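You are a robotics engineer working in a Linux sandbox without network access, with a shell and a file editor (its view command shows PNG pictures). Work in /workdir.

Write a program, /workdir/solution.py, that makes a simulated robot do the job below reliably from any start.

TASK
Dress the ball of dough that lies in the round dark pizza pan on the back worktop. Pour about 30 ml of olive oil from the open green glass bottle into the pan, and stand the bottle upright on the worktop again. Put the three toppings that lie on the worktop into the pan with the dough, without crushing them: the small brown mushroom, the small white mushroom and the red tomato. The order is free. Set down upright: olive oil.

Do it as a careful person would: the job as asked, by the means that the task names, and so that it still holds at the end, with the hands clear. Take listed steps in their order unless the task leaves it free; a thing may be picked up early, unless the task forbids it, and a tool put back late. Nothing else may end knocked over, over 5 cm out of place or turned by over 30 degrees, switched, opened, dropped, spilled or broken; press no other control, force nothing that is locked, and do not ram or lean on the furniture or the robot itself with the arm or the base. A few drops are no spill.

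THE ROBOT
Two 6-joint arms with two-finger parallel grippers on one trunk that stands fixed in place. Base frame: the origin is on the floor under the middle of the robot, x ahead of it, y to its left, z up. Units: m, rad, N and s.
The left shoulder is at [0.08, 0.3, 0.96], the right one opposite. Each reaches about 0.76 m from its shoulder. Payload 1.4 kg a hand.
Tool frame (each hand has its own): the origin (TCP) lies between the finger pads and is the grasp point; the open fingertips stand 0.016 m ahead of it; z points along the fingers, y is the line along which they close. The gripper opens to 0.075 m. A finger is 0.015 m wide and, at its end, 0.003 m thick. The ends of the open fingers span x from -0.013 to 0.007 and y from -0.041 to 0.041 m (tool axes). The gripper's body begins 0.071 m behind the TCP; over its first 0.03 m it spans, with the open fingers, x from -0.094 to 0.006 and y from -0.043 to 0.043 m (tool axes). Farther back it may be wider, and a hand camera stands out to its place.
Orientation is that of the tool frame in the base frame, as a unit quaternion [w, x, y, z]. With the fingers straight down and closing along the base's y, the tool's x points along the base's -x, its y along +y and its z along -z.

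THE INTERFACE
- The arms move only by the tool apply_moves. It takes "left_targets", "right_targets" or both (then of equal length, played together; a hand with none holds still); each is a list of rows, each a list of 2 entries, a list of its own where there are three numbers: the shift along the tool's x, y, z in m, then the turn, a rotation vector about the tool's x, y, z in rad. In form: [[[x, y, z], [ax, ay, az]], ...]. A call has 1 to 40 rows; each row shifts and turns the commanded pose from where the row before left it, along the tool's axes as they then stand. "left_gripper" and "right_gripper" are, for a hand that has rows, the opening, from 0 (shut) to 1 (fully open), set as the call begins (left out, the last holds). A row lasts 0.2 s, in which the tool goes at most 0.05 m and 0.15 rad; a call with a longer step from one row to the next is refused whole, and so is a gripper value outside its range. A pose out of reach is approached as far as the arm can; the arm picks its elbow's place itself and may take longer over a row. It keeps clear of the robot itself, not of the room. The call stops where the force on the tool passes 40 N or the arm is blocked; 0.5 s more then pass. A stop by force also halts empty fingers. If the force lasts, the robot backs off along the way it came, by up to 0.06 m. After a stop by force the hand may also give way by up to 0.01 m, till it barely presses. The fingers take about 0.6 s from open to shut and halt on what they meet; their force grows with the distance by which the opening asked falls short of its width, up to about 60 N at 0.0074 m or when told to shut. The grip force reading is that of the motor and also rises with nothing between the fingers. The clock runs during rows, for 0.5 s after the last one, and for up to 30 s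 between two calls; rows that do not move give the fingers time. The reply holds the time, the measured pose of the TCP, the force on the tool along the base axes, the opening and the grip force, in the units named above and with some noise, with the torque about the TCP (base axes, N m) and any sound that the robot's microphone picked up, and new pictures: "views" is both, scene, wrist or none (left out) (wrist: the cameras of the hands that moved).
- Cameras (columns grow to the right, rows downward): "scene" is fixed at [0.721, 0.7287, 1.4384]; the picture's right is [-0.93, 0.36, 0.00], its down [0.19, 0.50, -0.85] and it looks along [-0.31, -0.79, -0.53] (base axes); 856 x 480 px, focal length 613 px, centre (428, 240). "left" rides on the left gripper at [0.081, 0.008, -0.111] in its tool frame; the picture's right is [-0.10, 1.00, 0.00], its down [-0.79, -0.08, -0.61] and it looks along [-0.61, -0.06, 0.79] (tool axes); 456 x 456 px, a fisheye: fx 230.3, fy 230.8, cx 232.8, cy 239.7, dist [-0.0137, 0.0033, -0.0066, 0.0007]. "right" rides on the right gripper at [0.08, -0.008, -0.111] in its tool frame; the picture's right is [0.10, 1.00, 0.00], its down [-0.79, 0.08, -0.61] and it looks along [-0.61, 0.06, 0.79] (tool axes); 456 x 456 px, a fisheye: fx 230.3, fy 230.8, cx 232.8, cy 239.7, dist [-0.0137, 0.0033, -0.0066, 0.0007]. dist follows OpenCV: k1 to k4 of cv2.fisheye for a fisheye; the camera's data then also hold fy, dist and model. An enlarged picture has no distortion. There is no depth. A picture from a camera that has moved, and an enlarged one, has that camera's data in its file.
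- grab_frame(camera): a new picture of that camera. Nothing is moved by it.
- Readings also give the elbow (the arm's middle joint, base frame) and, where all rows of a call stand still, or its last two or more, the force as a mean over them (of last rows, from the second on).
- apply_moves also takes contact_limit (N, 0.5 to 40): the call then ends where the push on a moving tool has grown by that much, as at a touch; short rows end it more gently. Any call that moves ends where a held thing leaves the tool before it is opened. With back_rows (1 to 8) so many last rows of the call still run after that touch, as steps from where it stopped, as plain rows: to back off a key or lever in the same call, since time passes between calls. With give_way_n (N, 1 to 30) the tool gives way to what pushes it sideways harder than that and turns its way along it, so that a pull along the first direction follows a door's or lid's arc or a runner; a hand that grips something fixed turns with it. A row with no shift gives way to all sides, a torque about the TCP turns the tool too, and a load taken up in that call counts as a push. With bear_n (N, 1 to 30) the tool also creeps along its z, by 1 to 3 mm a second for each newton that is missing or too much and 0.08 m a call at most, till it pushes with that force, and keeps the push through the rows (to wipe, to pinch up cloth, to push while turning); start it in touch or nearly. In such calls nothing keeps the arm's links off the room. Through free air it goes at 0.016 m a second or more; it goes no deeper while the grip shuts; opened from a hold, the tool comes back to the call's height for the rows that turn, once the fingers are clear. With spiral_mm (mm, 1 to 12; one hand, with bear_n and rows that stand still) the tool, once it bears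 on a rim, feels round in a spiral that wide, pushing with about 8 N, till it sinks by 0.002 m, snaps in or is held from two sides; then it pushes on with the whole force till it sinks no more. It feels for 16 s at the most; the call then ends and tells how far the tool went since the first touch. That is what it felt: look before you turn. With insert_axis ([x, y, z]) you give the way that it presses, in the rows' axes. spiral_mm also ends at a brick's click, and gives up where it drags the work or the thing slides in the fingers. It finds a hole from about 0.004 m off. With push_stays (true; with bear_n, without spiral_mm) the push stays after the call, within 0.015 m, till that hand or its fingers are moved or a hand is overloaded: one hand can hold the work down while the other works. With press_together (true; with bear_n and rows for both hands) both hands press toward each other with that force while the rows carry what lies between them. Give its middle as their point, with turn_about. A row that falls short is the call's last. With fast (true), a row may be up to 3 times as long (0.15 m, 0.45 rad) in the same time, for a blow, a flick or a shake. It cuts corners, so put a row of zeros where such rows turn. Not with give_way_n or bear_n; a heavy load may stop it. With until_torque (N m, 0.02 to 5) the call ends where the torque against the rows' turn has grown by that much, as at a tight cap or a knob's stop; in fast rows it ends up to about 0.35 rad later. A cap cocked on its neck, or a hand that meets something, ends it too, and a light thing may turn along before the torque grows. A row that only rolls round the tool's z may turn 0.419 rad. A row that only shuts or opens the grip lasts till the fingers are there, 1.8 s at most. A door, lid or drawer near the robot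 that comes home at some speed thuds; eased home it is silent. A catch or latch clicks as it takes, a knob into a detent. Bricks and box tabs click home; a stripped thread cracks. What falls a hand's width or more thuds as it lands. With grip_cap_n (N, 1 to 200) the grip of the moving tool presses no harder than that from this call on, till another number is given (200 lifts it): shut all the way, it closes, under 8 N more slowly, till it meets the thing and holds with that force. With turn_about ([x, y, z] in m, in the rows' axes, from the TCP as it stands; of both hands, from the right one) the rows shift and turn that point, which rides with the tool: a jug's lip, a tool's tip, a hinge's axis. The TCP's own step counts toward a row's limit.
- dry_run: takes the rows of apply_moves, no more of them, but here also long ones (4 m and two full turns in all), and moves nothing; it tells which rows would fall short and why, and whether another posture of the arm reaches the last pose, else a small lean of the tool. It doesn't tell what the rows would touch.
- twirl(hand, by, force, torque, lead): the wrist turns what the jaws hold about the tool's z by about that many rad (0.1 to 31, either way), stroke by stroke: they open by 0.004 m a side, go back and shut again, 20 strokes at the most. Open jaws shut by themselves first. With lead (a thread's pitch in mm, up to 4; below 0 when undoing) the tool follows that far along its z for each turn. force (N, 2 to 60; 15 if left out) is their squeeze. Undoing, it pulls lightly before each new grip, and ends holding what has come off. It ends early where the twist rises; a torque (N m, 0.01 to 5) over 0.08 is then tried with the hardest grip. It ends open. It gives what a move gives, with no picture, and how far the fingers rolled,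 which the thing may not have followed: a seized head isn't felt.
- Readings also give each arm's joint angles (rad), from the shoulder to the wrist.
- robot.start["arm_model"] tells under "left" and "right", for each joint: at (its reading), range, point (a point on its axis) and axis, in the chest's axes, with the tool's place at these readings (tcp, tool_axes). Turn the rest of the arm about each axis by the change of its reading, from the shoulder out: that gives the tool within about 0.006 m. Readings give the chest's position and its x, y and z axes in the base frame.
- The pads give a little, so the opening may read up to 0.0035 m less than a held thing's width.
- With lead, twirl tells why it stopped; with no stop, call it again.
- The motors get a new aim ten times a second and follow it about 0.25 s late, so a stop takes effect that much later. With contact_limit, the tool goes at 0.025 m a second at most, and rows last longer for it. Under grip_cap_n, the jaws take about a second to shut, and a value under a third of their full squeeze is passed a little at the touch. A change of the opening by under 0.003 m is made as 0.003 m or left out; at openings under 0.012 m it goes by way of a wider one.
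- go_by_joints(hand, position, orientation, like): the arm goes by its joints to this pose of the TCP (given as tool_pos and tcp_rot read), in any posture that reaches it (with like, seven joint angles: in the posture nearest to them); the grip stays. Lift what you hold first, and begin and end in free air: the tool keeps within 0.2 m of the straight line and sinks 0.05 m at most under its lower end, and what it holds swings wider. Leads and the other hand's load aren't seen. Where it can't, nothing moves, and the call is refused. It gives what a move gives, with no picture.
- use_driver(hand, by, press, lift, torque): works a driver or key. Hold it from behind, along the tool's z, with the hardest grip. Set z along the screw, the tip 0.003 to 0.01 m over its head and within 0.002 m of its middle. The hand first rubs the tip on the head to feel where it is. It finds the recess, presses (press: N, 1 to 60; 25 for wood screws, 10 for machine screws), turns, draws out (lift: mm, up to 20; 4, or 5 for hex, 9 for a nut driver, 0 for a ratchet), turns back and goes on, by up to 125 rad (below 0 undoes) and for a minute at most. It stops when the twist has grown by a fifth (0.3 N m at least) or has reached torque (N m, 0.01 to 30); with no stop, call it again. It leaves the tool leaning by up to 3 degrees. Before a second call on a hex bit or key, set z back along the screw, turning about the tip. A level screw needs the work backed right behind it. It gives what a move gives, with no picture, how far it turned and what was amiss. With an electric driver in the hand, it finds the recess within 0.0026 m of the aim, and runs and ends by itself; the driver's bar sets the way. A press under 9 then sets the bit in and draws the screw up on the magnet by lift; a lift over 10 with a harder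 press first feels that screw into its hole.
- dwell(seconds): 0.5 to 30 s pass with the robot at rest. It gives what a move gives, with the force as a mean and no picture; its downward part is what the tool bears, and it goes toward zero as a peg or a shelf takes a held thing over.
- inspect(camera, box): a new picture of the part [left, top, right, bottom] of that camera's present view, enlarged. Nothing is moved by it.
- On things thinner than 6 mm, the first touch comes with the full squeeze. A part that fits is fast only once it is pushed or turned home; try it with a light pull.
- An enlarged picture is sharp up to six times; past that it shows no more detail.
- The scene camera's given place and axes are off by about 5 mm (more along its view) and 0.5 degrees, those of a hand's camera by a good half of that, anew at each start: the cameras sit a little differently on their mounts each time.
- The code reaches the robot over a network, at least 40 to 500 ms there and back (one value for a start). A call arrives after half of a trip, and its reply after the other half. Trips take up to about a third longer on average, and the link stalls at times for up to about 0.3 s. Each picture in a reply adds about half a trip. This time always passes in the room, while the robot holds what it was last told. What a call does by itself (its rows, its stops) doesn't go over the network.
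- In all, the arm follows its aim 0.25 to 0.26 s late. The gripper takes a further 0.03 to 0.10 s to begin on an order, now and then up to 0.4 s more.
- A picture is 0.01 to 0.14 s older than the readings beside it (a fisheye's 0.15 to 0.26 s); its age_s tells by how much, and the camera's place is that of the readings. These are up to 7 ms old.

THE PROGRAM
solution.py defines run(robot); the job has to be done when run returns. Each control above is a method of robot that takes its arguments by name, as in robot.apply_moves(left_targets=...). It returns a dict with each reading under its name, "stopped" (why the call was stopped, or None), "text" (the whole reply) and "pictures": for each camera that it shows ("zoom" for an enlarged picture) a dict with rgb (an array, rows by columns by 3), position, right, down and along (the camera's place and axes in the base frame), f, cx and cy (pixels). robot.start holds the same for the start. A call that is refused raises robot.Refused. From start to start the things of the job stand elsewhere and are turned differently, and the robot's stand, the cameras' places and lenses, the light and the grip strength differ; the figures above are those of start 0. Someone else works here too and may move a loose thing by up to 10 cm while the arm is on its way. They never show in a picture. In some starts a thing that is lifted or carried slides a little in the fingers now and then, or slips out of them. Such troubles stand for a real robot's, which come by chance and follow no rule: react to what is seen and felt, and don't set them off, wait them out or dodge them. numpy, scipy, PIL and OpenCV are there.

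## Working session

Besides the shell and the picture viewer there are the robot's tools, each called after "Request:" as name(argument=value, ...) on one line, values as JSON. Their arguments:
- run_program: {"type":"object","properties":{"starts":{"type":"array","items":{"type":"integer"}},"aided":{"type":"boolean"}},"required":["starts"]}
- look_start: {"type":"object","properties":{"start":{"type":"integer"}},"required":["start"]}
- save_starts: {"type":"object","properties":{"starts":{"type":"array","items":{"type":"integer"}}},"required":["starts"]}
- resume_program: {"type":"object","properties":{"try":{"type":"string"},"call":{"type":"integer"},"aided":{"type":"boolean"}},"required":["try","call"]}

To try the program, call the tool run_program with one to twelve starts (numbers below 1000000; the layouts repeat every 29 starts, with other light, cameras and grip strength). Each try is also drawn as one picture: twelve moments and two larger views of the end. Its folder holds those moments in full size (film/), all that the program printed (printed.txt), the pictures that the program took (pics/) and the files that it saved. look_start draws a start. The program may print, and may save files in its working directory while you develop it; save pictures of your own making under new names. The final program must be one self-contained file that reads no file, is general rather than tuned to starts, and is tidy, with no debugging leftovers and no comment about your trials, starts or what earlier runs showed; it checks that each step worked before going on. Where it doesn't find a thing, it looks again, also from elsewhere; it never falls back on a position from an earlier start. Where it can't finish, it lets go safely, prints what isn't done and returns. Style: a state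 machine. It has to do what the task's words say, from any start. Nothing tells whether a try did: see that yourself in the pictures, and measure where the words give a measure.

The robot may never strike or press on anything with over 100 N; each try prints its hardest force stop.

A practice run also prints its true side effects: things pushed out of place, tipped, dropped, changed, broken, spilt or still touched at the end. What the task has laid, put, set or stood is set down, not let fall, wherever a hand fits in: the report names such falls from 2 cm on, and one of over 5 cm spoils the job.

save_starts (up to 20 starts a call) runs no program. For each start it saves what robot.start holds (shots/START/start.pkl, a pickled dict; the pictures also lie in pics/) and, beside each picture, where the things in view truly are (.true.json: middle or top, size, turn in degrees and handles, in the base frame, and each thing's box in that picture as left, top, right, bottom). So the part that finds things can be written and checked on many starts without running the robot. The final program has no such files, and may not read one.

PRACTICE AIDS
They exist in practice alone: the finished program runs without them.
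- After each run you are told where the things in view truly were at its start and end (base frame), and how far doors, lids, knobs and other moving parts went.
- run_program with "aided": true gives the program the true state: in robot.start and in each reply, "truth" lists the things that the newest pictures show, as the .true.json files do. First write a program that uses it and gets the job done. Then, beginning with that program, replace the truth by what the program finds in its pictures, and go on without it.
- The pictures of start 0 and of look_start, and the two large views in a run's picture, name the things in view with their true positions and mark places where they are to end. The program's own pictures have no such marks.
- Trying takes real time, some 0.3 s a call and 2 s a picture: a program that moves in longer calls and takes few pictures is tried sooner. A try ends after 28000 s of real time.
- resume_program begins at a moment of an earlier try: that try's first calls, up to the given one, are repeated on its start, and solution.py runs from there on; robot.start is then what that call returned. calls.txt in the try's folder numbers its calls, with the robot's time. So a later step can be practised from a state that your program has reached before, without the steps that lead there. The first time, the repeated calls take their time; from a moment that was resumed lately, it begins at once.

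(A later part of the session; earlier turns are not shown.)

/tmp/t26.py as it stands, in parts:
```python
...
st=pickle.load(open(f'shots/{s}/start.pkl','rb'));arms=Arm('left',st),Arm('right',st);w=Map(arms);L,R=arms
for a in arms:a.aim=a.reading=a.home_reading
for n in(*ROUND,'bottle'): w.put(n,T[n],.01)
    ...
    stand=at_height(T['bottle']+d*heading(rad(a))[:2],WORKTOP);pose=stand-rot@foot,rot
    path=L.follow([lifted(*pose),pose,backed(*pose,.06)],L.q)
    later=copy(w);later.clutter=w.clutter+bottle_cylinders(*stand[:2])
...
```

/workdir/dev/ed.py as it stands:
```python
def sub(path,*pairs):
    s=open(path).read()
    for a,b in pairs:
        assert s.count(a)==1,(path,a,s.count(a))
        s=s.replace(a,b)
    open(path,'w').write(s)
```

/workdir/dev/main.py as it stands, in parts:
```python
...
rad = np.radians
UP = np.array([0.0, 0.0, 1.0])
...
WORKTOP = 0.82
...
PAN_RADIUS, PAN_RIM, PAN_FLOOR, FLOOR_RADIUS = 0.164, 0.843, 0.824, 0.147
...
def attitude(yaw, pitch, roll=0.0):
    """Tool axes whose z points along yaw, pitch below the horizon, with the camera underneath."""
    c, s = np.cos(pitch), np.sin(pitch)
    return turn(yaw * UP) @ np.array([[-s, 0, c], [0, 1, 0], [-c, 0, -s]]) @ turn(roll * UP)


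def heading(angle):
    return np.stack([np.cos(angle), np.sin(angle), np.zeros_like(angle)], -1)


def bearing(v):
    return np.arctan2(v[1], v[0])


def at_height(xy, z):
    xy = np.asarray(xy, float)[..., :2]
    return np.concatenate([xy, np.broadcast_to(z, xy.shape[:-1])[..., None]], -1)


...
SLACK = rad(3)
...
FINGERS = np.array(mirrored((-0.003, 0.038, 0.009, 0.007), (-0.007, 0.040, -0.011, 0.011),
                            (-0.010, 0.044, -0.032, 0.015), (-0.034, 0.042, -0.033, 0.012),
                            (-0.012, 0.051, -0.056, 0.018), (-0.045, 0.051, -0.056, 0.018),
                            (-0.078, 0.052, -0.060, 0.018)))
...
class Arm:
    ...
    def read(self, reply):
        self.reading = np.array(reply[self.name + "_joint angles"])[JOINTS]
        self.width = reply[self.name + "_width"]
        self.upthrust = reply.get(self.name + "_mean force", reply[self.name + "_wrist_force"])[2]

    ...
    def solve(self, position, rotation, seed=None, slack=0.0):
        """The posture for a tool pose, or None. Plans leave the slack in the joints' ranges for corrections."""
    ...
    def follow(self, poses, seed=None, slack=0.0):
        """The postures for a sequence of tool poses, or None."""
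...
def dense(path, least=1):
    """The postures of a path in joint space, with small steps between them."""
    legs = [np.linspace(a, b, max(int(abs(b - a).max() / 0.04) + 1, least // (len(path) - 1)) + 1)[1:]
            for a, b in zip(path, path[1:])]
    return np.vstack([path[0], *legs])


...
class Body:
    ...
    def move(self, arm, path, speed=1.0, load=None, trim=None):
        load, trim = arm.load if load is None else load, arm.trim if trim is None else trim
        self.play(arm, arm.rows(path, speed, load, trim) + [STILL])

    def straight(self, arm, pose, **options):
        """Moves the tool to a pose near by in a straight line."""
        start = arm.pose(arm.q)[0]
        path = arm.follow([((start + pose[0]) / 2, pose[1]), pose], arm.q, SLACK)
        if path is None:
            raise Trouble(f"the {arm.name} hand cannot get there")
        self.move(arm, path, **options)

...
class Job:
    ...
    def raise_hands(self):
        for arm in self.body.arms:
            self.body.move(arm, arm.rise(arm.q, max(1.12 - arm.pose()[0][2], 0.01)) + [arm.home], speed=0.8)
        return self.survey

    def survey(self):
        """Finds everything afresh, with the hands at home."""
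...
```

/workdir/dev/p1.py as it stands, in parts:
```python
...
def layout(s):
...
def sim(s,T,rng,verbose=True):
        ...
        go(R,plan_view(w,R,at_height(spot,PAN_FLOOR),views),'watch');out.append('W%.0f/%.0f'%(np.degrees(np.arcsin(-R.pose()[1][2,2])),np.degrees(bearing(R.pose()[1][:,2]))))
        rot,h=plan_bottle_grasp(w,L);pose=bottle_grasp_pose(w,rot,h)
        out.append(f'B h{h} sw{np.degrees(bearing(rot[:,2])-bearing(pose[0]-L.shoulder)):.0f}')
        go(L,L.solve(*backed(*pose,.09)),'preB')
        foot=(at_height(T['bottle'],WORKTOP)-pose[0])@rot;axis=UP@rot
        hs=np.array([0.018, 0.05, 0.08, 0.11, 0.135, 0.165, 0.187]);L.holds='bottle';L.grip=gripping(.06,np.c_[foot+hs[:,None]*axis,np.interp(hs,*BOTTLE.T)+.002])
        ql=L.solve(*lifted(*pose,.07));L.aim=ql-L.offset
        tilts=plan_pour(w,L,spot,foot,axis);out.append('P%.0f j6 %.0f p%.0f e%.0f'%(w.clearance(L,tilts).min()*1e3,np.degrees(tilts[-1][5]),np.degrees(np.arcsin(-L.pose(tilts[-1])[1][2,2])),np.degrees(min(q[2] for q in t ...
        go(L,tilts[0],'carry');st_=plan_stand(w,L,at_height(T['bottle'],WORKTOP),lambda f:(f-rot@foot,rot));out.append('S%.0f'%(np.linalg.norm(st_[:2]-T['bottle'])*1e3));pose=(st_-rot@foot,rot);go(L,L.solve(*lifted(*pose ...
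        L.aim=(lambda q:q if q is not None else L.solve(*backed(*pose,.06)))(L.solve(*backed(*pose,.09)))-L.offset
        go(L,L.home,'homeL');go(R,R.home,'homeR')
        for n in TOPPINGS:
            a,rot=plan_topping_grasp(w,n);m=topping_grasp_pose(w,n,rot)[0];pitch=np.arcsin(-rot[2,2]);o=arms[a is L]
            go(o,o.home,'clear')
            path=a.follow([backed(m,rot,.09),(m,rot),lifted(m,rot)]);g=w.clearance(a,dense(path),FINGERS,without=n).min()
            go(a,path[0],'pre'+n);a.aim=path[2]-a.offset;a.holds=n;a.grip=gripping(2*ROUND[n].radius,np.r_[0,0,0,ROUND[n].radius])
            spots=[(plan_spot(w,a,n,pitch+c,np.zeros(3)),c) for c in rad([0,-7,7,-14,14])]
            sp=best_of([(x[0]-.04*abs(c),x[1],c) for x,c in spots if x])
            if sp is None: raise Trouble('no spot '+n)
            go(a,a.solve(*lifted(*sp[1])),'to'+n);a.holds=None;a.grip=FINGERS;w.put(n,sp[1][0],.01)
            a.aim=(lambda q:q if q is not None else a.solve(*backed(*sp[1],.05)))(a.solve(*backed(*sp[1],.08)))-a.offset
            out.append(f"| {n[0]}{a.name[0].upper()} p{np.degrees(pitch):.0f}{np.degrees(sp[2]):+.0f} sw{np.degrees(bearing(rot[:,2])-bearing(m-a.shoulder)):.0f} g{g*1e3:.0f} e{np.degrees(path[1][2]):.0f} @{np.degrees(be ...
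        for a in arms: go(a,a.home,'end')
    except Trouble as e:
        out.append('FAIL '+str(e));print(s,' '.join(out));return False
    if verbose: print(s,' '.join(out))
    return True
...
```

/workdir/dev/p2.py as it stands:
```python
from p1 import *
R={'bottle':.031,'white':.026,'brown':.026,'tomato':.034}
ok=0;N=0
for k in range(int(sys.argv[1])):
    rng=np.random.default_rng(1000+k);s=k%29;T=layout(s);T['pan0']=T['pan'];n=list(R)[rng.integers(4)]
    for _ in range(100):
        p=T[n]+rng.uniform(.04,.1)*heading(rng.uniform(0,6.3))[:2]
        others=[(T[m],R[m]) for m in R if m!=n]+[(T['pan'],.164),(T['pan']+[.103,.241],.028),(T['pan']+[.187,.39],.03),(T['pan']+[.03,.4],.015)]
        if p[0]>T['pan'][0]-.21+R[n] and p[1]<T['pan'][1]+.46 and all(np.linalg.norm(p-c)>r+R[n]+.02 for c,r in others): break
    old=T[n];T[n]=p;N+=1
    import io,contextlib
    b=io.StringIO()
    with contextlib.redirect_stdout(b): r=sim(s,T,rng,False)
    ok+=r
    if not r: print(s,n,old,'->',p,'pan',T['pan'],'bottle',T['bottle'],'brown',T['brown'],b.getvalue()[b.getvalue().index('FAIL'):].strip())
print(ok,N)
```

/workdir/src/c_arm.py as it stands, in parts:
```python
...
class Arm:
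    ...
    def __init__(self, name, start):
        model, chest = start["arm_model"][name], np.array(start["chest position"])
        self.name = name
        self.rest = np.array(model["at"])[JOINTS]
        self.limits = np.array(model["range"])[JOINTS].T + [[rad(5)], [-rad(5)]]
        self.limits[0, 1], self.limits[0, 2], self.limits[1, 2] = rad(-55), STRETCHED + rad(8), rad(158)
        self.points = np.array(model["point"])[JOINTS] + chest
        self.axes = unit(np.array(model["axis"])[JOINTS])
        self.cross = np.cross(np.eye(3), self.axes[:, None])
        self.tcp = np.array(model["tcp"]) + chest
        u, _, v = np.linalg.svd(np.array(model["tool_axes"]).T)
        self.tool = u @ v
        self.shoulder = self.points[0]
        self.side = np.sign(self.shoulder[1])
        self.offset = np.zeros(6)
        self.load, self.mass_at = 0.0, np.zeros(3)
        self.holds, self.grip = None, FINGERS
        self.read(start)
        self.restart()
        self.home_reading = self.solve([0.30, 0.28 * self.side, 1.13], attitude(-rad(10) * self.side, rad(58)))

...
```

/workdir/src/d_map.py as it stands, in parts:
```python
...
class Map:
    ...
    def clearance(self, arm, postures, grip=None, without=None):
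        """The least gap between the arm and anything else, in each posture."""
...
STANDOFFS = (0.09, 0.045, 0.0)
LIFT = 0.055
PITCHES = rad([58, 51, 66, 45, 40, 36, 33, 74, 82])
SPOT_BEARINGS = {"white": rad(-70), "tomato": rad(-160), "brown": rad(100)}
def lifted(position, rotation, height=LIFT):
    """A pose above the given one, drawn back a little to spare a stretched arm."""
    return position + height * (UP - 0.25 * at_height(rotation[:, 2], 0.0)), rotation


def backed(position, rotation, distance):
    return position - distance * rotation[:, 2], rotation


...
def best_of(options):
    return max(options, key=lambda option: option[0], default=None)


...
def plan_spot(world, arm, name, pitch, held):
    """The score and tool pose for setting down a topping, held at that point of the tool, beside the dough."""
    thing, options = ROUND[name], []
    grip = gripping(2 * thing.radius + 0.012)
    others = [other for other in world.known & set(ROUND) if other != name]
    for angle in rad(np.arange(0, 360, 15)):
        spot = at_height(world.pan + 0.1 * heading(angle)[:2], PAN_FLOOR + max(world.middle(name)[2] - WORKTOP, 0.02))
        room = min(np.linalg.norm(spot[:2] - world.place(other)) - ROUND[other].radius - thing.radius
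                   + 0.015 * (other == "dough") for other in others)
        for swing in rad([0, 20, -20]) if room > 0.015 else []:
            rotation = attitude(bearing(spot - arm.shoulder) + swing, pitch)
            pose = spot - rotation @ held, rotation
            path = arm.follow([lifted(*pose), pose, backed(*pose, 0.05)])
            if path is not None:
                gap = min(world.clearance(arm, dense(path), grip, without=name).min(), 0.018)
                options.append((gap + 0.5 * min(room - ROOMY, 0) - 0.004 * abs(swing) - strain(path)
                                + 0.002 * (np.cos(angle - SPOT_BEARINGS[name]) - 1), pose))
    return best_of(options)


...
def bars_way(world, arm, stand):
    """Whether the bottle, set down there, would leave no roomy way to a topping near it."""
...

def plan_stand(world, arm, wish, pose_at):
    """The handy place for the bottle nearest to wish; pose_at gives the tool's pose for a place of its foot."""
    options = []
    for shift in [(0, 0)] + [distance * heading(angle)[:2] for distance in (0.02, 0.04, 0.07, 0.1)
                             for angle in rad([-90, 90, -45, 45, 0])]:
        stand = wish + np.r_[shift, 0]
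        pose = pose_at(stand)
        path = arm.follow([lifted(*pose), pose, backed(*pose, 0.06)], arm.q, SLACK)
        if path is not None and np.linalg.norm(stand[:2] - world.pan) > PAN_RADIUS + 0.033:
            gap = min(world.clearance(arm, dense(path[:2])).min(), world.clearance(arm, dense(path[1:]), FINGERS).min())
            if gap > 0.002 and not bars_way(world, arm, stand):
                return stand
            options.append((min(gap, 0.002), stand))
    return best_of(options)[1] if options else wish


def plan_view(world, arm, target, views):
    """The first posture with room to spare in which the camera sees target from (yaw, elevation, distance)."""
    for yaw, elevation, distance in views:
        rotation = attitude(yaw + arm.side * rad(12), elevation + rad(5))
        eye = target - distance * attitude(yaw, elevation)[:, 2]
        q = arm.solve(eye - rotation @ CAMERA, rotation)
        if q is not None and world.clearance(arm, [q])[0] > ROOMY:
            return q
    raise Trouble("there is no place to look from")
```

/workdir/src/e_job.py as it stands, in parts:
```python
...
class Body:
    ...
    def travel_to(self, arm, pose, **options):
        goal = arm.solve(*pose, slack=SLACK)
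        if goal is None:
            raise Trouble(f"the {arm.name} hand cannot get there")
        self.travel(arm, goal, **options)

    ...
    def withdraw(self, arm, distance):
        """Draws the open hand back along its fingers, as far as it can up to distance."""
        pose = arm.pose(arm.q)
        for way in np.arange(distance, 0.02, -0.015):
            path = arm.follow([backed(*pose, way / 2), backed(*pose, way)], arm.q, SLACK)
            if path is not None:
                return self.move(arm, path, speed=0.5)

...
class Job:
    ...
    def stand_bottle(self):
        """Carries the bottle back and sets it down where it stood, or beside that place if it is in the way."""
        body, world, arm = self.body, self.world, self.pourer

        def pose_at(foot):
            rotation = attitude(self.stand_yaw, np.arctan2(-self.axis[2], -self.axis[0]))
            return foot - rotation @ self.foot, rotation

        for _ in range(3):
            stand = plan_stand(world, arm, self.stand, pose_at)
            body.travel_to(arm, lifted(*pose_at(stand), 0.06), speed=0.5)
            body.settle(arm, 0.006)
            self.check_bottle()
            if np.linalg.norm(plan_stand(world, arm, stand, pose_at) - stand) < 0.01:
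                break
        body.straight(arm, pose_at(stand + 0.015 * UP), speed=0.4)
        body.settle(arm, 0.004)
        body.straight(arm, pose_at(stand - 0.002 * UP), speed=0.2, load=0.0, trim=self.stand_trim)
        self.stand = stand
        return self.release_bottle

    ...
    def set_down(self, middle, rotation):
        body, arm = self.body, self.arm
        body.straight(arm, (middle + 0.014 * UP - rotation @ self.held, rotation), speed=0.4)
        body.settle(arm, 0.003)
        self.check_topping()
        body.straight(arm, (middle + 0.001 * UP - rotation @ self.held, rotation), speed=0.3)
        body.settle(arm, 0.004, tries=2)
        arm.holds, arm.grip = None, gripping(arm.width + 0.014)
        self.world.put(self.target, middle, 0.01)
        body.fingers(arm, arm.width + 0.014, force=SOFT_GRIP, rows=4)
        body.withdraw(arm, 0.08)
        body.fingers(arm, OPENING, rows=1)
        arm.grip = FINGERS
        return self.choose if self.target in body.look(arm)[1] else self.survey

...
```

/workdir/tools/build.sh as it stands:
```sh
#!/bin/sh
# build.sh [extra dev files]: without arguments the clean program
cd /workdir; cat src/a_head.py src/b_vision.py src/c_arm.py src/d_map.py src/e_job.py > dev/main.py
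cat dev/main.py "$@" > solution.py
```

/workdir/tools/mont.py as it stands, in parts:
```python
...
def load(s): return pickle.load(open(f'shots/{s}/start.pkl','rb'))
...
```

```bash
cd /workdir && sed -i 's/^for a in arms:a.aim=a.reading=a.home_reading/rng=np.random.default_rng(26)\nfor a in arms:a.offset=rng.normal(size=6)*rad([.7,1,1,3,2,2.5]);a.aim=a.reading=a.home_reading;print(np.degrees(a.offset))/; s/backed(\*pose,.06)\],L.q)/backed(*pose,.06)],L.q,SLACK)/' /tmp/t26.py && python /tmp/t26.py | head -24
```

```text
[-1.348 -3.019  1.154  4.688  2.659 -1.074]
[-0.051 -0.292  1.368  2.616  0.117  1.77 ]
[ 23.778 -24.512 147.058  -5.859 127.068  16.851] [[-143.  -55.   22.  -83.    7. -113.]
 [ 168.  113.  158.   83.  173.  113.]]
0 0 (10, 39, array([ 32., -27., 159., -13., 134.,  22.])) [0. 0. 0. 0. 7. 3.]
0.02 -90 (10, 39, array([ 37., -23., 157., -11., 138.,  25.])) [0. 0. 0. 0. 4. 5.]
0.02 90 (10, 39, array([ 26., -30., 161., -14., 129.,  18.])) [ 3.  4.  3.  4. 10.  8.]
0.02 -45 (10, 39, array([ 33., -20., 156., -15., 135.,  23.])) [0. 0. 0. 0. 0. 0.]
0.02 45 (10, 39, array([ 26., -25., 159., -17., 129.,  18.])) [0. 0. 0. 0. 6. 4.]
0.02 0 (10, 39, array([ 29., -21., 157., -17., 131.,  20.])) [ 0.  0.  0.  0.  0. -5.]
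0.02 135 None [11. 10. 12. 11. 14. 13.]
0.04 -90 (10, 39, array([ 41., -19., 154.,  -9., 142.,  29.])) [ 0.  0.  0.  0.  3. 13.]
0.04 90 None [17. 17. 16. 16. 20. 13.]
0.04 -45 (10, 39, array([ 34., -15., 152., -16., 136.,  23.])) [0. 0. 0. 0. 0. 0.]
0.04 45 (10, 39, array([ 20., -22., 158., -21., 124.,  15.])) [ 0.  0.  0.  0.  6. 10.]
0.04 0 (7, 39, array([ 26., -16., 154., -21., 129.,  18.])) [0. 0. 0. 0. 0. 0.]
0.04 135 None [20. 21. 18. 20. 14. 13.]
0.07 -90 (10, 39, array([ 47., -13., 148.,  -5., 146.,  35.])) [-7. -8. -6. -8.  6. 15.]
0.07 90 None [23. 23. 25. 23. 25. 19.]
0.07 -45 (-9, 39, array([ 35.,  -7., 146., -17., 137.,  24.])) [0. 0. 0. 0. 0. 0.]
0.07 45 (10, 39, array([ 13., -18., 156., -25., 117.,  11.])) [ 0.  0.  0.  0.  4. 12.]
0.07 0 (-16, 39, array([ 23.,  -9., 149., -24., 127.,  17.])) [0. 0. 0. 0. 0. 0.]
0.07 135 None [24. 23. 24. 23. 20. 19.]
0.1 -90 (10, 39, array([ 51.,  -7., 143.,  -0., 150.,  41.])) [10.  9.  9.  9. 19. 19.]
```

```bash
cd /workdir && cat > /tmp/e5.py <<'EOF'
import sys;sys.path.insert(0,'dev')
from ed import sub
s=open('src/d_map.py').read()
a=s.index('def plan_stand(');b=s.index('def plan_view(')
s=s[:a]+'''def plan_stand(world, arm, wish, yaw, pose_at):
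    """The handy place for the bottle nearest to wish, and the hand's yaw there; pose_at makes a tool pose of them."""
    options = []
    for shift in [np.zeros(3)] + [distance * heading(angle) for distance in (0.02, 0.04, 0.07, 0.1)
                                  for angle in rad([-90, 90, -45, 45, 0])]:
        stand = wish + shift
        for way in (yaw, bearing(stand - arm.shoulder)):
            pose = pose_at(stand, way)
            path = arm.follow([lifted(*pose), pose, backed(*pose, 0.06)], arm.q, SLACK)
            if path is not None and np.linalg.norm(stand[:2] - world.pan) > PAN_RADIUS + 0.033:
                gap = min(world.clearance(arm, dense(path[:2])).min(),
                          world.clearance(arm, dense(path[1:]), FINGERS).min(), 0.002)
                if gap == 0.002 and not bars_way(world, arm, stand):
                    return stand, way
                options.append((gap, stand, way))
    return best_of(options)[1:] if options else (wish, yaw)


'''+s[b:]
open('src/d_map.py','w').write(s)
sub('src/e_job.py',
('''        def pose_at(foot):
            rotation = attitude(self.stand_yaw, np''','''        def pose_at(foot, yaw):
            rotation = attitude(yaw, np'''),
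('''            stand = plan_stand(world, arm, self.stand, pose_at)
            body.travel_to(arm, lifted(*pose_at(stand), 0.06), speed=0.5)
''','''            stand, yaw = plan_stand(world, arm, self.stand, self.stand_yaw, pose_at)
            body.travel_to(arm, lifted(*pose_at(stand, yaw), 0.06), speed=0.5)
'''),
('plan_stand(world, arm, stand, pose_at) - stand)','plan_stand(world, arm, stand, yaw, pose_at)[0] - stand)'),
('pose_at(stand + 0.015 * UP)','pose_at(stand + 0.015 * UP, yaw)'),
('pose_at(stand - 0.002 * UP)','pose_at(stand - 0.002 * UP, yaw)'),
('        self.stand = stand\n','        self.stand, self.stand_yaw = stand, yaw\n'))
sub('dev/p1.py',("st_=plan_stand(w,L,at_height(T['bottle'],WORKTOP),lambda f:(f-rot@foot,rot))","pa=lambda f,y:(lambda r:(f-r@foot,r))(attitude(y,np.arcsin(-rot[2,2])));st_,y_=plan_stand(w,L,at_height(T['bottle'],WORKTOP),bearing(rot[:,2]),pa)"),
("pose=(st_-rot@foot,rot)","pose=pa(st_,y_)"))
EOF
python /tmp/e5.py && tools/build.sh dev/hook.py && python dev/p1.py 26 15 21 27; timeout 550 python dev/p2.py 90
```

```text
26 W53/56 B h0.095 sw23 P13 j6 -97 p5 e91 S0 | wR p58+0 sw0 g41 e147 @-120 s17 | tR p58+0 sw0 g38 e107 @180 s18 | bL p74+0 sw30 g9 e84 @120 s18
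15 W53/56 B h0.11 sw0 P12 j6 -99 p5 e102 S0 | wR p58+0 sw0 g41 e125 @-120 s17 | tR p51+0 sw0 g39 e65 @180 s16 | bL p82+0 sw30 g30 e104 @120 s16
21 W53/56 B h0.102 sw-0 P16 j6 -94 p14 e86 S0 | wR p58+0 sw0 g41 e132 @-120 s17 | tR p58+0 sw0 g38 e73 @180 s18 | bL p45+0 sw-60 g29 e112 @120 s17 [end 7 1]
27 W53/56 B h0.095 sw0 P14 j6 -97 p5 e91 S0 | wR p58+0 sw0 g41 e120 @-120 s17 | tR p45+0 sw0 g32 e65 @180 s17 | bL p45+0 sw-60 g28 e106 @120 s18
3.6863296031951904
90 90
```

```bash
cd /workdir && cat > /tmp/t27.py <<'EOF'
import sys;sys.path.insert(0,'dev')
import p1
from p1 import *
import main
def ps(world, arm, wish, yaw, pose_at):
    for shift in [np.zeros(3)] + [distance * heading(angle) for distance in (0.02, 0.04, 0.07, 0.1) for angle in rad([90])]:
        stand = wish + shift
        for way in (yaw, bearing(stand - arm.shoulder)):
            pose = pose_at(stand, way)
            P=[lifted(*pose), pose, backed(*pose, 0.06)]
            path = arm.follow(P, arm.q, SLACK)
            print(shift,np.degrees(way),[arm.solve(*p,arm.q,SLACK) is not None for p in P],None if path is None else np.degrees(path[2]),bars_way(world,arm,stand))
    return plan_stand(world, arm, wish, yaw, pose_at)
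p1.plan_stand=ps
T=layout(26);T['pan0']=T['pan'];sim(26,T,np.random.default_rng(26))
EOF
python /tmp/t27.py
```

```text
[0. 0. 0.] 16.438571572333046 [True, True, True] [ 31.654 -26.571 159.252 -12.798 134.009  21.76 ] True
[0. 0. 0.] -7.561428427666957 [True, True, False] None True
[0.   0.02 0.  ] 16.438571572333046 [True, True, True] [ 26.142 -29.936 161.412 -13.946 129.172  18.219] True
[0.   0.02 0.  ] -4.217717483786553 [True, True, False] None True
[0.   0.04 0.  ] 16.438571572333046 [True, True, False] None False
[0.   0.04 0.  ] -0.8450092232020173 [True, True, False] None False
[0.   0.07 0.  ] 16.438571572333046 [True, True, False] None False
[0.   0.07 0.  ] 4.217717483786563 [True, True, False] None False
[0.  0.1 0. ] 16.438571572333046 [True, True, False] None False
[0.  0.1 0. ] 9.21547738983382 [True, True, False] None False
26 W53/56 B h0.095 sw23 P13 j6 -97 p5 e91 S0 | wR p58+0 sw0 g41 e147 @-120 s17 | tR p58+0 sw0 g38 e107 @180 s18 | bL p74+0 sw30 g9 e84 @120 s18
```

```bash
cd /workdir && sed -i 's/path = arm.follow(\[lifted(\*pose), pose, backed(\*pose, 0.06)\], arm.q, SLACK)/path = arm.follow([lifted(*pose), pose, backed(*pose, 0.04)], arm.q, SLACK)/' src/d_map.py && sed -i "s/L.solve(\*backed(\*pose,.06)))/next(x for x in (L.solve(*backed(*pose,d),slack=SLACK) for d in(.075,.06,.045,.03)) if x is not None))/" dev/p1.py && tools/build.sh dev/hook.py && python dev/p1.py 26; python - <<'EOF'
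import pickle,numpy as np
st=pickle.load(open('/workdir/shots/0/start.pkl','rb'));print(np.degrees(st['arm_model']['left']['range']).round())
EOF
```

```text
26 W53/56 B h0.095 sw23 P13 j6 -97 p5 e91 S0 | wR p58+0 sw0 g41 e147 @-120 s17 | tR p58+0 sw0 g38 e107 @180 s18 | bL p74+0 sw30 g9 e84 @120 s18
4.512880802154541
[[-148.  173.]
 [ -88.  118.]
 [   0.    0.]
 [   2.  175.]
 [ -88.   88.]
 [   2.  178.]
 [-118.  118.]]
```

```bash
cd /workdir && sed -i 's/backed(\*pose, 0.06)\]/backed(*pose, 0.04)]/' /tmp/t27.py && python /tmp/t27.py; python - <<'EOF'
import pickle,glob,numpy as np
for f in sorted(glob.glob('/workdir/runs/*/log.pkl')):
    try: L=pickle.load(open(f,'rb'))
    except Exception as e: continue
    m=0
    for e in L:
        r=e[2] if len(e)>2 and isinstance(e[2],dict) else {}
        for h in('left','right'):
            if h+'_joint angles' in r: m=max(m,r[h+'_joint angles'][3])
    if np.degrees(m)>152: print(f,np.degrees(m).round(1))
EOF
```

```text
[0. 0. 0.] 16.438571572333046 [True, True, True] [ 27.667 -20.922 158.851 -19.832 130.52   19.124] True
[0. 0. 0.] -7.561428427666957 [True, True, False] None True
[0.   0.02 0.  ] 16.438571572333046 [True, True, True] [ 22.355 -23.549 160.823 -21.081 125.792  16.044] True
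[0.   0.02 0.  ] -4.217717483786553 [True, True, False] None True
[0.   0.04 0.  ] 16.438571572333046 [True, True, False] None False
[0.   0.04 0.  ] -0.8450092232020173 [True, True, False] None False
[0.   0.07 0.  ] 16.438571572333046 [True, True, False] None False
[0.   0.07 0.  ] 4.217717483786563 [True, True, False] None False
[0.  0.1 0. ] 16.438571572333046 [True, True, False] None False
[0.  0.1 0. ] 9.21547738983382 [True, True, False] None False
26 W53/56 B h0.095 sw23 P13 j6 -97 p5 e91 S0 | wR p58+0 sw0 g41 e147 @-120 s17 | tR p58+0 sw0 g38 e107 @180 s18 | bL p74+0 sw30 g9 e84 @120 s18
/workdir/runs/011_start16/log.pkl 152.1
/workdir/runs/012_start26/log.pkl 154.1
/workdir/runs/015_start15/log.pkl 155.1
/workdir/runs/019_start108/log.pkl 152.5
/workdir/runs/019_start114/log.pkl 154.4
```

```bash
cd /workdir && cat > dev/x6.py <<'EOF'
def DEV(rec,job):
    body,world=job.body,job.world
    def go():
        job.raise_hands();job.survey();L,R=body.arms
        L.limits[1,2]=rad(170)
        for y,yaw in((.295,0),(.295,16),(.25,-8),(.34,10)):
            pose=np.array([.41,y,.925]),attitude(rad(yaw),rad(21))
            body.travel_to(L,lifted(*pose,.03));body.straight(L,pose)
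            for d in(.02,.04,.06,.075,.09):
                q=L.solve(*backed(*pose,d),L.q)
                if q is None: print('no ik',d);break
                try: body.move(L,[q],speed=.5)
                except Trouble as e: print('trouble',e,rec.log[-1][2]['text'][:300]);break
                print(y,yaw,d,np.degrees(L.aim).round(),np.degrees(L.reading).round(),rec.log[-1][2]['left_wrist_force'])
            body.straight(L,pose)
    job.run=go
EOF
tools/build.sh dev/hook.py dev/x6.py
```

```text
(no output)
```

Request:
run_program(starts=[0], aided=true)

```text
start 0: the program ran to its end; ended at 55 s after 39 calls; force stops 0; side effects: none; picture: runs/025_start0/film.png
truly, at the start (base frame, m): olive oil bottle middle [0.586, 0.326, 0.919], turned 132.0 degrees; pizza pan middle [0.67, 0.0, 0.831], turned -90.0 degrees; back counter worktop top [0.748, -0.305, 0.82], turned -90.0 degrees; mushroom middle [0.478, 0.275, 0.842], turned -149.0 degrees; mushroom middle [0.469, -0.258, 0.842], turned 11.0 degrees; tomato middle [0.638, -0.349, 0.846], turned 178.0 degrees; lid middle [0.7, 0.4, 0.828], turned -90.0 degrees; pepper mill middle [0.773, 0.241, 0.871], turned -90.0 degrees; top left back counter drawer middle [0.688, 0.484, 0.709], slid to 0.0 (shut 0.0, open 0.455); pepper mill head middle [0.773, 0.241, 0.943], turned to 0.0 degrees (shut 0.0, open 360.0); dough ball middle [0.67, 0.0, 0.844]; mixer bowl middle [0.68, 0.617, 0.936], turned -90.0 degrees; middle back counter cupboard door middle [0.497, -0.403, 0.47], turned to 0.0 degrees (shut 0.0, open 94.0); stand mixer beater middle [0.68, 0.635, 0.951], turned to 0.0 degrees (shut 0.0, open 180.0)
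truly, at the end (base frame, m): olive oil bottle middle [0.586, 0.326, 0.919], turned 132.0 degrees; pizza pan middle [0.67, 0.0, 0.831], turned -90.0 degrees; back counter worktop top [0.748, -0.305, 0.82], turned -90.0 degrees; mushroom middle [0.478, 0.275, 0.842], turned -149.0 degrees; mushroom middle [0.469, -0.258, 0.842], turned 11.0 degrees; tomato middle [0.638, -0.349, 0.846], turned 178.0 degrees; lid middle [0.7, 0.4, 0.828], turned -90.0 degrees; top left back counter drawer middle [0.688, 0.484, 0.709], slid to 0.0 (shut 0.0, open 0.455); pepper mill head middle [0.773, 0.241, 0.943], turned to 0.0 degrees (shut 0.0, open 360.0); pepper mill middle [0.773, 0.241, 0.871], turned -90.0 degrees; mixer bowl middle [0.68, 0.617, 0.936], turned -90.0 degrees; stand mixer beater middle [0.68, 0.635, 0.951], turned to 0.0 degrees (shut 0.0, open 180.0); dough ball middle [0.67, 0.0, 0.844]
truly, parts that move: top left back counter drawer slides from 0 (shut) to 455 (open) mm: 0 at the start, 0 to 0 on the way, 0 at the end; pepper mill head turns from 0 (shut) to 360 (open) degrees: 0 at the start, 0 to 0 on the way, 0 at the end; middle back counter cupboard door turns from 0 (shut) to 94 (open) degrees: 0 at the start, 0 to 0 on the way, 0 at the end; stand mixer beater turns from 0 (shut) to 180 (open) degrees: 0 at the start, 0 to 0 on the way, 0 at the end
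0.295 0 0.02 [  1. -23. 163. -26.  91.   1.] [  1. -22. 162. -27.  91.   1.] [2.7, 0.3, 0.2]
0.295 0 0.04 [  1. -31. 164. -20.  91.   1.] [  1. -30. 164. -20.  91.   1.] [2.8, -0.4, -0.3]
0.295 0 0.06 [  2. -40. 165. -12.  91.   1.] [  1. -39. 165. -13.  91.   1.] [3.9, 0.2, 0.2]
0.295 0 0.075 [  2. -46. 166.  -6.  92.   2.] [  1. -46. 165.  -6.  91.   1.] [1.8, 0.3, 0.7]
0.295 0 0.09 [  2. -53. 166.   1.  92.   2.] [  1. -53. 165.   1.  91.   1.] [1.2, 0.6, 1.0]
0.295 16 0.02 [ 14. -19. 160. -24. 117.  12.] [ 13. -19. 159. -25. 116.  12.] [3.2, 0.6, -0.8]
0.295 16 0.04 [ 16. -26. 161. -18. 120.  14.] [ 16. -25. 161. -19. 119.  14.] [3.4, 0.4, 0.0]
0.295 16 0.06 [ 20. -33. 162. -11. 123.  15.] [ 19. -32. 161. -12. 122.  15.] [2.5, 0.1, -0.1]
0.295 16 0.075 [ 23. -37. 162.  -6. 126.  17.] [ 22. -37. 162.  -7. 125.  16.] [2.9, 1.2, 0.2]
0.295 16 0.09 [ 26. -42. 162.   0. 129.  19.] [ 25. -42. 162.  -1. 128.  18.] [2.4, 1.4, -1.6]
0.25 -8 0.02 [  8. -21. 162. -27.  90.   1.] [  8. -21. 162. -28.  90.   1.] [3.4, -1.5, -0.9]
0.25 -8 0.04 [  8. -30. 164. -21.  90.   1.] [  8. -29. 163. -21.  90.   1.] [2.1, 0.7, 1.7]
0.25 -8 0.06 [  8. -38. 165. -13.  90.   1.] [  8. -37. 164. -14.  90.   1.] [2.5, -0.1, 1.4]
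0.25 -8 0.075 [  8. -45. 165.  -7.  90.   1.] [  8. -45. 165.  -8.  90.   1.] [2.8, 0.3, 0.6]
0.25 -8 0.09 [  8. -51. 165.  -1.  90.   1.] [  8. -51. 165.  -1.  90.   1.] [1.9, 1.2, 0.1]
0.34 10 0.02 [ -4. -22. 162. -27.  96.   3.] [ -4. -21. 162. -28.  95.   3.] [3.4, 0.5, -1.6]
0.34 10 0.04 [ -3. -30. 164. -20.  96.   3.] [ -4. -29. 163. -21.  95.   3.] [2.3, 1.0, 0.7]
0.34 10 0.06 [ -2. -38. 165. -13.  97.   4.] [ -3. -38. 164. -14.  96.   3.] [2.2, 1.8, -0.3]
0.34 10 0.075 [ -2. -45. 165.  -7.  98.   4.] [ -2. -45. 165.  -7.  97.   4.] [1.7, 2.1, 0.1]
0.34 10 0.09 [ -1. -51. 165.  -0.  98.   4.] [ -1. -51. 165.  -1.  97.   4.] [1.3, 2.9, 0.1]
```

```bash
cd /workdir && sed -i 's/STRETCHED + rad(8), rad(158)/STRETCHED + rad(8), rad(164)/' src/c_arm.py && sed -i 's/backed(\*pose, 0.04)\], arm.q, SLACK)/backed(*pose, 0.06)], arm.q, SLACK)/' src/d_map.py && tools/build.sh dev/hook.py && python dev/p1.py | cut -c1-220
```

```text
0 W53/44 B h0.11 sw-0 P13 j6 -99 p5 e38 S0 | wR p51+0 sw0 g42 e125 @-120 s17 | tR p51+0 sw0 g39 e71 @180 s18 | bL p51+0 sw0 g33 e123 @120 s18
1 W53/56 B h0.095 sw-0 P14 j6 -97 p5 e91 S0 | wR p58+0 sw0 g41 e97 @-120 s17 | tR p51+0 sw-0 g39 e56 @180 s18 | bL p58+0 sw0 g41 e136 @120 s18
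2 W53/44 B h0.11 sw0 P13 j6 -99 p5 e38 S0 | wR p51+0 sw0 g42 e120 @-120 s17 | tR p51+0 sw0 g39 e83 @180 s18 | bL p51+0 sw0 g42 e116 @120 s18
3 W53/56 B h0.095 sw-0 P15 j6 -97 p5 e77 S0 | wR p58+0 sw0 g41 e112 @-120 s17 | tR p58+0 sw0 g38 e68 @180 s18 | bL p58+0 sw30 g33 e106 @120 s18
4 W53/56 B h0.095 sw0 P16 j6 -97 p5 e100 S0 | wR p58+0 sw-0 g41 e111 @-120 s17 | tR p58+0 sw0 g38 e75 @180 s16 | bL p58+0 sw0 g32 e129 @120 s18
5 W53/56 B h0.11 sw-0 P16 j6 -94 p14 e46 S0 | wR p58+0 sw0 g41 e119 @-135 s17 | tR p40+0 sw-0 g19 e31 @165 s16 | bL p51+0 sw0 g42 e109 @105 s17
6 W53/56 B h0.095 sw-0 P16 j6 -95 p14 e63 S0 | wR p58+0 sw-0 g41 e111 @-135 s17 | tR p58+0 sw-0 g38 e73 @165 s16 | bL p45+0 sw0 g34 e135 @105 s17
7 W53/56 B h0.095 sw24 P14 j6 -97 p5 e91 S0 | wR p58+0 sw-0 g41 e138 @-120 s17 | tR p58+0 sw0 g38 e100 @180 s18 | bL p58+0 sw0 g36 e118 @120 s18
8 W53/44 B h0.095 sw12 P16 j6 -97 p5 e58 S0 | wR p51+0 sw0 g42 e120 @-120 s17 | tR p51+0 sw0 g39 e55 @180 s18 | bL p51+0 sw0 g42 e110 @120 s18
9 W53/56 B h0.095 sw24 P16 j6 -95 p14 e79 S0 | wR p58+0 sw0 g41 e124 @-120 s17 | tR p58+0 sw-0 g38 e96 @180 s18 | bL p58+0 sw-0 g41 e132 @120 s18
10 W53/56 B h0.095 sw-35 P16 j6 -95 p14 e102 S0 | wR p58+0 sw0 g41 e144 @-120 s17 | tR p51+0 sw0 g39 e71 @180 s16 | bL p58+0 sw0 g41 e134 @120 s18
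11 W53/44 B h0.102 sw-0 P13 j6 -99 p5 e50 S0 | wR p51+0 sw0 g42 e97 @-120 s17 | tR p40+0 sw0 g19 e40 @180 s18 | bL p51+0 sw-0 g42 e122 @120 s18
12 W53/56 B h0.095 sw0 P15 j6 -97 p5 e77 S0 | wR p58+0 sw0 g41 e103 @-120 s17 | tR p58+0 sw0 g38 e56 @180 s18 | bL p51+0 sw45 g27 e69 @120 s18
13 W53/56 B h0.095 sw12 P17 j6 -97 p5 e87 S0 | wR p58+0 sw0 g41 e91 @-135 s17 | tR p51+0 sw0 g39 e57 @165 s15 | bL p58+0 sw0 g41 e123 @105 s17
14 W53/56 B h0.095 sw-0 P16 j6 -97 p5 e100 S0 | wR p58+0 sw-0 g41 e135 @-120 s17 | tR p51+0 sw-0 g39 e65 @180 s16 | bL p58+0 sw0 g41 e115 @120 s18
15 W53/56 B h0.102 sw0 P16 j6 -94 p14 e107 S0 | wR p58+0 sw0 g41 e125 @-120 s17 | tR p51+0 sw0 g39 e65 @180 s16 | bL p82+0 sw30 g30 e104 @120 s16
16 W53/56 B h0.11 sw0 P13 j6 -99 p5 e90 S0 | wR p58+0 sw0 g41 e130 @-120 s17 | tR p58+0 sw0 g38 e92 @180 s16 | bL p58+0 sw15 g27 e131 @120 s18
17 W53/56 B h0.11 sw-0 P16 j6 -94 p14 e67 S0 | wR p58+0 sw0 g41 e127 @-120 s17 | tR p58+0 sw0 g38 e78 @180 s18 | bL p58+0 sw0 g41 e133 @120 s18
18 W53/56 B h0.095 sw-36 P14 j6 -97 p5 e91 S0 | wR p58+0 sw-0 g41 e122 @-120 s17 | tR p58+0 sw0 g38 e73 @180 s18 | bL p58+0 sw0 g32 e105 @120 s18
19 W53/56 B h0.11 sw0 P16 j6 -94 p14 e80 S0 | wR p58+0 sw-0 g41 e128 @-120 s17 | tR p58+0 sw0 g38 e63 @180 s18 | bL p58+0 sw-0 g41 e132 @120 s18
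20 W53/56 B h0.095 sw24 P16 j6 -97 p5 e87 S0 | wR p58+0 sw-0 g41 e124 @-135 s17 | tR p51+0 sw0 g39 e64 @165 s15 | bL p58+0 sw0 g34 e112 @105 s17
21 W53/56 B h0.095 sw-0 P14 j6 -97 p5 e91 S0 | wR p58+0 sw0 g41 e132 @-120 s17 | tR p58+0 sw0 g38 e73 @180 s18 | bL p45+0 sw-60 g29 e112 @120 s17 [end 7 1]
22 W53/56 B h0.095 sw-0 P16 j6 -95 p14 e102 S0 | wR p58+0 sw0 g41 e135 @-120 s17 | tR p58+0 sw0 g38 e85 @180 s16 | bL p45+0 sw45 g27 e130 @120 s18
23 W53/56 B h0.11 sw0 P16 j6 -94 p14 e92 S0 | wR p58+0 sw-0 g41 e124 @-120 s17 | tR p58+0 sw0 g38 e82 @180 s16 | bL p58+0 sw0 g38 e132 @120 s18
24 W53/56 B h0.095 sw24 P16 j6 -95 p14 e79 S0 | wR p58+0 sw0 g41 e129 @-120 s17 | tR p58+0 sw0 g28 e58 @180 s18 | bL p58+0 sw0 g41 e124 @120 s18
25 W53/56 B h0.095 sw0 P15 j6 -97 p5 e77 S0 | wR p58+0 sw0 g41 e112 @-120 s17 | tR p33+7 sw0 g4 e39 @180 s13 | bL p51+0 sw60 g26 e92 @120 s18
26 W53/56 B h0.102 sw0 P12 j6 -97 p5 e86 S40 | wR p58+0 sw0 g41 e147 @-120 s17 | tR p58+0 sw0 g38 e107 @180 s18 | bL p74+0 sw15 g21 e85 @120 s18
27 W53/56 B h0.095 sw0 P14 j6 -97 p5 e91 S0 | wR p58+0 sw0 g41 e120 @-120 s17 | tR p45+0 sw0 g32 e65 @180 s17 | bL p45+0 sw-60 g28 e106 @120 s18
28 W53/56 B h0.11 sw0 P16 j6 -94 p14 e92 S0 | wR p58+0 sw0 g41 e133 @-120 s17 | tR p58+0 sw0 g38 e65 @180 s16 | bL p58+0 sw0 g41 e137 @120 s18
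2.646282911300659
```

```bash
cd /workdir && cat > /tmp/e6.py <<'EOF'
import sys;sys.path.insert(0,'dev')
from ed import sub
sub('src/d_map.py',
('''            path = arm.follow([lifted(*pose), pose, backed(*pose, 0.05)])
            if path is not None:
                gap = min(world.clearance(arm, dense(path), grip, without=name).min(), 0.018)
''','''            path = arm.follow([lifted(*pose), pose, backed(*pose, RETREAT)])
            if path is not None:
                gap = min(world.clearance(arm, dense(path), grip, without=name).min(),
                          world.clearance(arm, path[-1:], FINGERS, without=name)[0], 0.018)
'''),
('LIFT = 0.055\n','LIFT, RETREAT = 0.055, 0.075\n'))
sub('src/e_job.py',('body.withdraw(arm, 0.08)','body.withdraw(arm, RETREAT)'))
sub('dev/p1.py',('a.solve(*backed(*sp[1],.08))','a.solve(*backed(*sp[1],RETREAT))'))
EOF
python /tmp/e6.py && tools/build.sh dev/hook.py && python dev/p1.py | cut -c1-220 | sed 's/W53[^|]*|//' 
```

```text
0  wR p51+0 sw0 g42 e125 @-120 s17 | tR p51+0 sw0 g39 e71 @180 s18 | bL p45+0 sw0 g35 e129 @120 s17
1  wR p58+0 sw0 g41 e97 @-120 s17 | tR p51+0 sw-0 g39 e56 @180 s18 | bL p58+0 sw0 g41 e136 @120 s18
2  wR p51+0 sw0 g42 e120 @-120 s17 | tR p51+0 sw0 g39 e83 @180 s18 | bL p45+0 sw0 g35 e123 @120 s17
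3  wR p58+0 sw0 g41 e112 @-120 s17 | tR p58+0 sw0 g38 e68 @180 s18 | bL p51+0 sw0 g28 e119 @120 s18
4  wR p58+0 sw-0 g41 e111 @-120 s17 | tR p58+0 sw0 g38 e75 @180 s16 | bL p58+0 sw0 g32 e129 @120 s18
5  wR p58+0 sw0 g41 e119 @-135 s17 | tR p40+0 sw-0 g19 e31 @165 s16 | bL p51+0 sw0 g42 e109 @105 s17
6  wR p58+0 sw-0 g41 e111 @-135 s17 | tR p58+0 sw-0 g38 e73 @165 s16 | bL p40+0 sw0 g22 e140 @105 s17
7  wR p58+0 sw-0 g41 e138 @-120 s17 | tR p58+0 sw0 g38 e100 @180 s18 | bL p58+0 sw0 g36 e118 @120 s18
8  wR p51+0 sw0 g42 e120 @-120 s17 | tR p51+0 sw0 g39 e55 @180 s18 | bL p45+0 sw0 g35 e117 @120 s17
9  wR p58+0 sw0 g41 e124 @-120 s17 | tR p58+0 sw-0 g38 e96 @180 s18 | bL p58+0 sw-0 g41 e132 @120 s18
10  wR p58+0 sw0 g41 e144 @-120 s17 | tR p51+0 sw0 g39 e71 @180 s16 | bL p58+0 sw0 g41 e134 @120 s18
11  wR p51+0 sw0 g42 e97 @-120 s17 | tR p40+0 sw0 g19 e40 @180 s18 | bL p51+0 sw-0 g42 e122 @120 s18
12  wR p58+0 sw0 g41 e103 @-120 s17 | tR p58+0 sw0 g38 e56 @180 s18 | bL p51+0 sw45 g27 e69 @120 s18
13  wR p58+0 sw0 g41 e91 @-135 s17 | tR p51+0 sw0 g39 e57 @165 s15 | bL p51+0 sw0 g42 e130 @105 s17
14  wR p58+0 sw-0 g41 e135 @-120 s17 | tR p51+0 sw-0 g39 e65 @180 s16 | bL p58+0 sw0 g41 e115 @120 s18
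15  wR p58+0 sw0 g41 e125 @-120 s17 | tR p51+0 sw0 g39 e65 @180 s16 | bL p82+0 sw30 g30 e104 @120 s16
16  wR p58+0 sw0 g41 e130 @-120 s17 | tR p58+0 sw0 g38 e92 @180 s16 | bL p58+0 sw15 g27 e131 @120 s18
17  wR p58+0 sw0 g41 e127 @-120 s17 | tR p58+0 sw0 g38 e78 @180 s18 | bL p58+0 sw0 g41 e133 @120 s18
18  wR p58+0 sw-0 g41 e122 @-120 s17 | tR p58+0 sw0 g38 e73 @180 s18 | bL p58+0 sw0 g32 e105 @120 s18
19  wR p58+0 sw-0 g41 e128 @-120 s17 | tR p58+0 sw0 g38 e63 @180 s18 | bL p58+0 sw-0 g41 e132 @120 s18
20  wR p58+0 sw-0 g41 e124 @-135 s17 | tR p51+0 sw0 g39 e64 @165 s15 | bL p51+0 sw0 g42 e121 @105 s17
21  wR p58+0 sw0 g41 e132 @-120 s17 | tR p58+0 sw0 g38 e73 @180 s18 | bL p45+0 sw-60 g29 e112 @120 s10
22  wR p58+0 sw0 g41 e135 @-120 s17 | tR p58+0 sw0 g38 e85 @180 s16 | bL p45+0 sw45 g27 e130 @120 s18
23  wR p58+0 sw-0 g41 e124 @-120 s17 | tR p58+0 sw0 g38 e82 @180 s16 | bL p58+0 sw0 g38 e132 @120 s18
24  wR p58+0 sw0 g41 e129 @-120 s17 | tR p58+0 sw0 g28 e58 @180 s18 | bL p58+0 sw0 g41 e124 @120 s18
25  wR p58+0 sw0 g41 e112 @-120 s17 | tR p33+7 sw0 g4 e39 @180 s13 | bL p51+0 sw60 g26 e92 @120 s18
26  wR p58+0 sw0 g41 e147 @-120 s17 | tR p58+0 sw0 g38 e107 @180 s18 | bL p58+0 sw60 g21 e92 @120 s18
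27  wR p58+0 sw0 g41 e120 @-120 s17 | tR p45+0 sw0 g32 e65 @180 s17 | bL p45+0 sw-60 g28 e106 @120 s18
28  wR p58+0 sw0 g41 e133 @-120 s17 | tR p58+0 sw0 g38 e65 @180 s16 | bL p58+0 sw0 g41 e137 @120 s18
2.8169167041778564
```

```bash
cd /workdir && sed -i 's/LIFT, RETREAT = 0.055, 0.075/LIFT, RETREAT = 0.055, 0.055/' src/d_map.py && tools/build.sh dev/hook.py && python dev/p1.py | cut -c1-220 | sed 's/W53[^|]*|//' 
```

```text
0  wR p51+0 sw0 g42 e125 @-120 s17 | tR p51+0 sw0 g39 e71 @180 s18 | bL p45+0 sw0 g35 e129 @120 s17
1  wR p58+0 sw0 g41 e97 @-120 s17 | tR p51+0 sw-0 g39 e56 @180 s18 | bL p58+0 sw0 g41 e136 @120 s18
2  wR p51+0 sw0 g42 e120 @-120 s17 | tR p51+0 sw0 g39 e83 @180 s18 | bL p45+0 sw0 g35 e123 @120 s17
3  wR p58+0 sw0 g41 e112 @-120 s17 | tR p58+0 sw0 g38 e68 @180 s18 | bL p51+0 sw0 g28 e119 @120 s18
4  wR p58+0 sw-0 g41 e111 @-120 s17 | tR p58+0 sw0 g38 e75 @180 s16 | bL p58+0 sw0 g32 e129 @120 s18
5  wR p58+0 sw0 g41 e119 @-135 s17 | tR p40+0 sw-0 g19 e31 @165 s16 | bL p51+0 sw0 g42 e109 @105 s17
6  wR p58+0 sw-0 g41 e111 @-135 s17 | tR p58+0 sw-0 g38 e73 @165 s16 | bL p40+0 sw0 g22 e140 @105 s17
7  wR p58+0 sw-0 g41 e138 @-120 s17 | tR p58+0 sw0 g38 e100 @180 s18 | bL p58+0 sw0 g36 e118 @120 s18
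8  wR p51+0 sw0 g42 e120 @-120 s17 | tR p51+0 sw0 g39 e55 @180 s18 | bL p45+0 sw0 g35 e117 @120 s17
9  wR p58+0 sw0 g41 e124 @-120 s17 | tR p58+0 sw-0 g38 e96 @180 s18 | bL p58+0 sw-0 g41 e132 @120 s18
10  wR p58+0 sw0 g41 e144 @-120 s17 | tR p51+0 sw0 g39 e71 @180 s16 | bL p58+0 sw0 g41 e134 @120 s18
11  wR p51+0 sw0 g42 e97 @-120 s17 | tR p40+0 sw0 g19 e40 @180 s18 | bL p51+0 sw-0 g42 e122 @120 s18
12  wR p58+0 sw0 g41 e103 @-120 s17 | tR p58+0 sw0 g38 e56 @180 s18 | bL p51+0 sw45 g27 e69 @120 s18
13  wR p58+0 sw0 g41 e91 @-135 s17 | tR p51+0 sw0 g39 e57 @165 s15 | bL p51+0 sw0 g42 e130 @105 s17
14  wR p58+0 sw-0 g41 e135 @-120 s17 | tR p51+0 sw-0 g39 e65 @180 s16 | bL p58+0 sw0 g41 e115 @120 s18
15  wR p58+0 sw0 g41 e125 @-120 s17 | tR p51+0 sw0 g39 e65 @180 s16 | bL p82+0 sw30 g30 e104 @120 s16
16  wR p58+0 sw0 g41 e130 @-120 s17 | tR p58+0 sw0 g38 e92 @180 s16 | bL p58+0 sw15 g27 e131 @120 s18
17  wR p58+0 sw0 g41 e127 @-120 s17 | tR p58+0 sw0 g38 e78 @180 s18 | bL p51+0 sw0 g42 e140 @120 s18
18  wR p58+0 sw-0 g41 e122 @-120 s17 | tR p58+0 sw0 g38 e73 @180 s18 | bL p58+0 sw0 g32 e105 @120 s18
19  wR p58+0 sw-0 g41 e128 @-120 s17 | tR p58+0 sw0 g38 e63 @180 s18 | bL p58+0 sw-0 g41 e132 @120 s18
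20  wR p58+0 sw-0 g41 e124 @-135 s17 | tR p51+0 sw0 g39 e64 @165 s15 | bL p51+0 sw0 g42 e121 @105 s17
21  wR p58+0 sw0 g41 e132 @-120 s17 | tR p58+0 sw0 g38 e73 @180 s18 | bL p45+7 sw-60 g29 e112 @120 s13
22  wR p58+0 sw0 g41 e135 @-120 s17 | tR p58+0 sw0 g38 e85 @180 s16 | bL p45+0 sw45 g27 e130 @120 s18
23  wR p58+0 sw-0 g41 e124 @-120 s17 | tR p58+0 sw0 g38 e82 @180 s16 | bL p58+0 sw0 g38 e132 @120 s18
24  wR p58+0 sw0 g41 e129 @-120 s17 | tR p58+0 sw0 g28 e58 @180 s18 | bL p58+0 sw0 g41 e124 @120 s18
25  wR p58+0 sw0 g41 e112 @-120 s17 | tR p33+7 sw0 g4 e39 @180 s13 | bL p51+0 sw60 g26 e92 @120 s18
26  wR p58+0 sw0 g41 e147 @-120 s17 | tR p58+0 sw0 g38 e107 @180 s18 | bL p58+0 sw60 g21 e92 @120 s18
27  wR p58+0 sw0 g41 e120 @-120 s17 | tR p45+0 sw0 g32 e65 @180 s17 | bL p45+0 sw-60 g28 e106 @120 s18
28  wR p58+0 sw0 g41 e133 @-120 s17 | tR p58+0 sw0 g38 e65 @180 s16 | bL p58+0 sw0 g41 e137 @120 s18
2.7738304138183594
```

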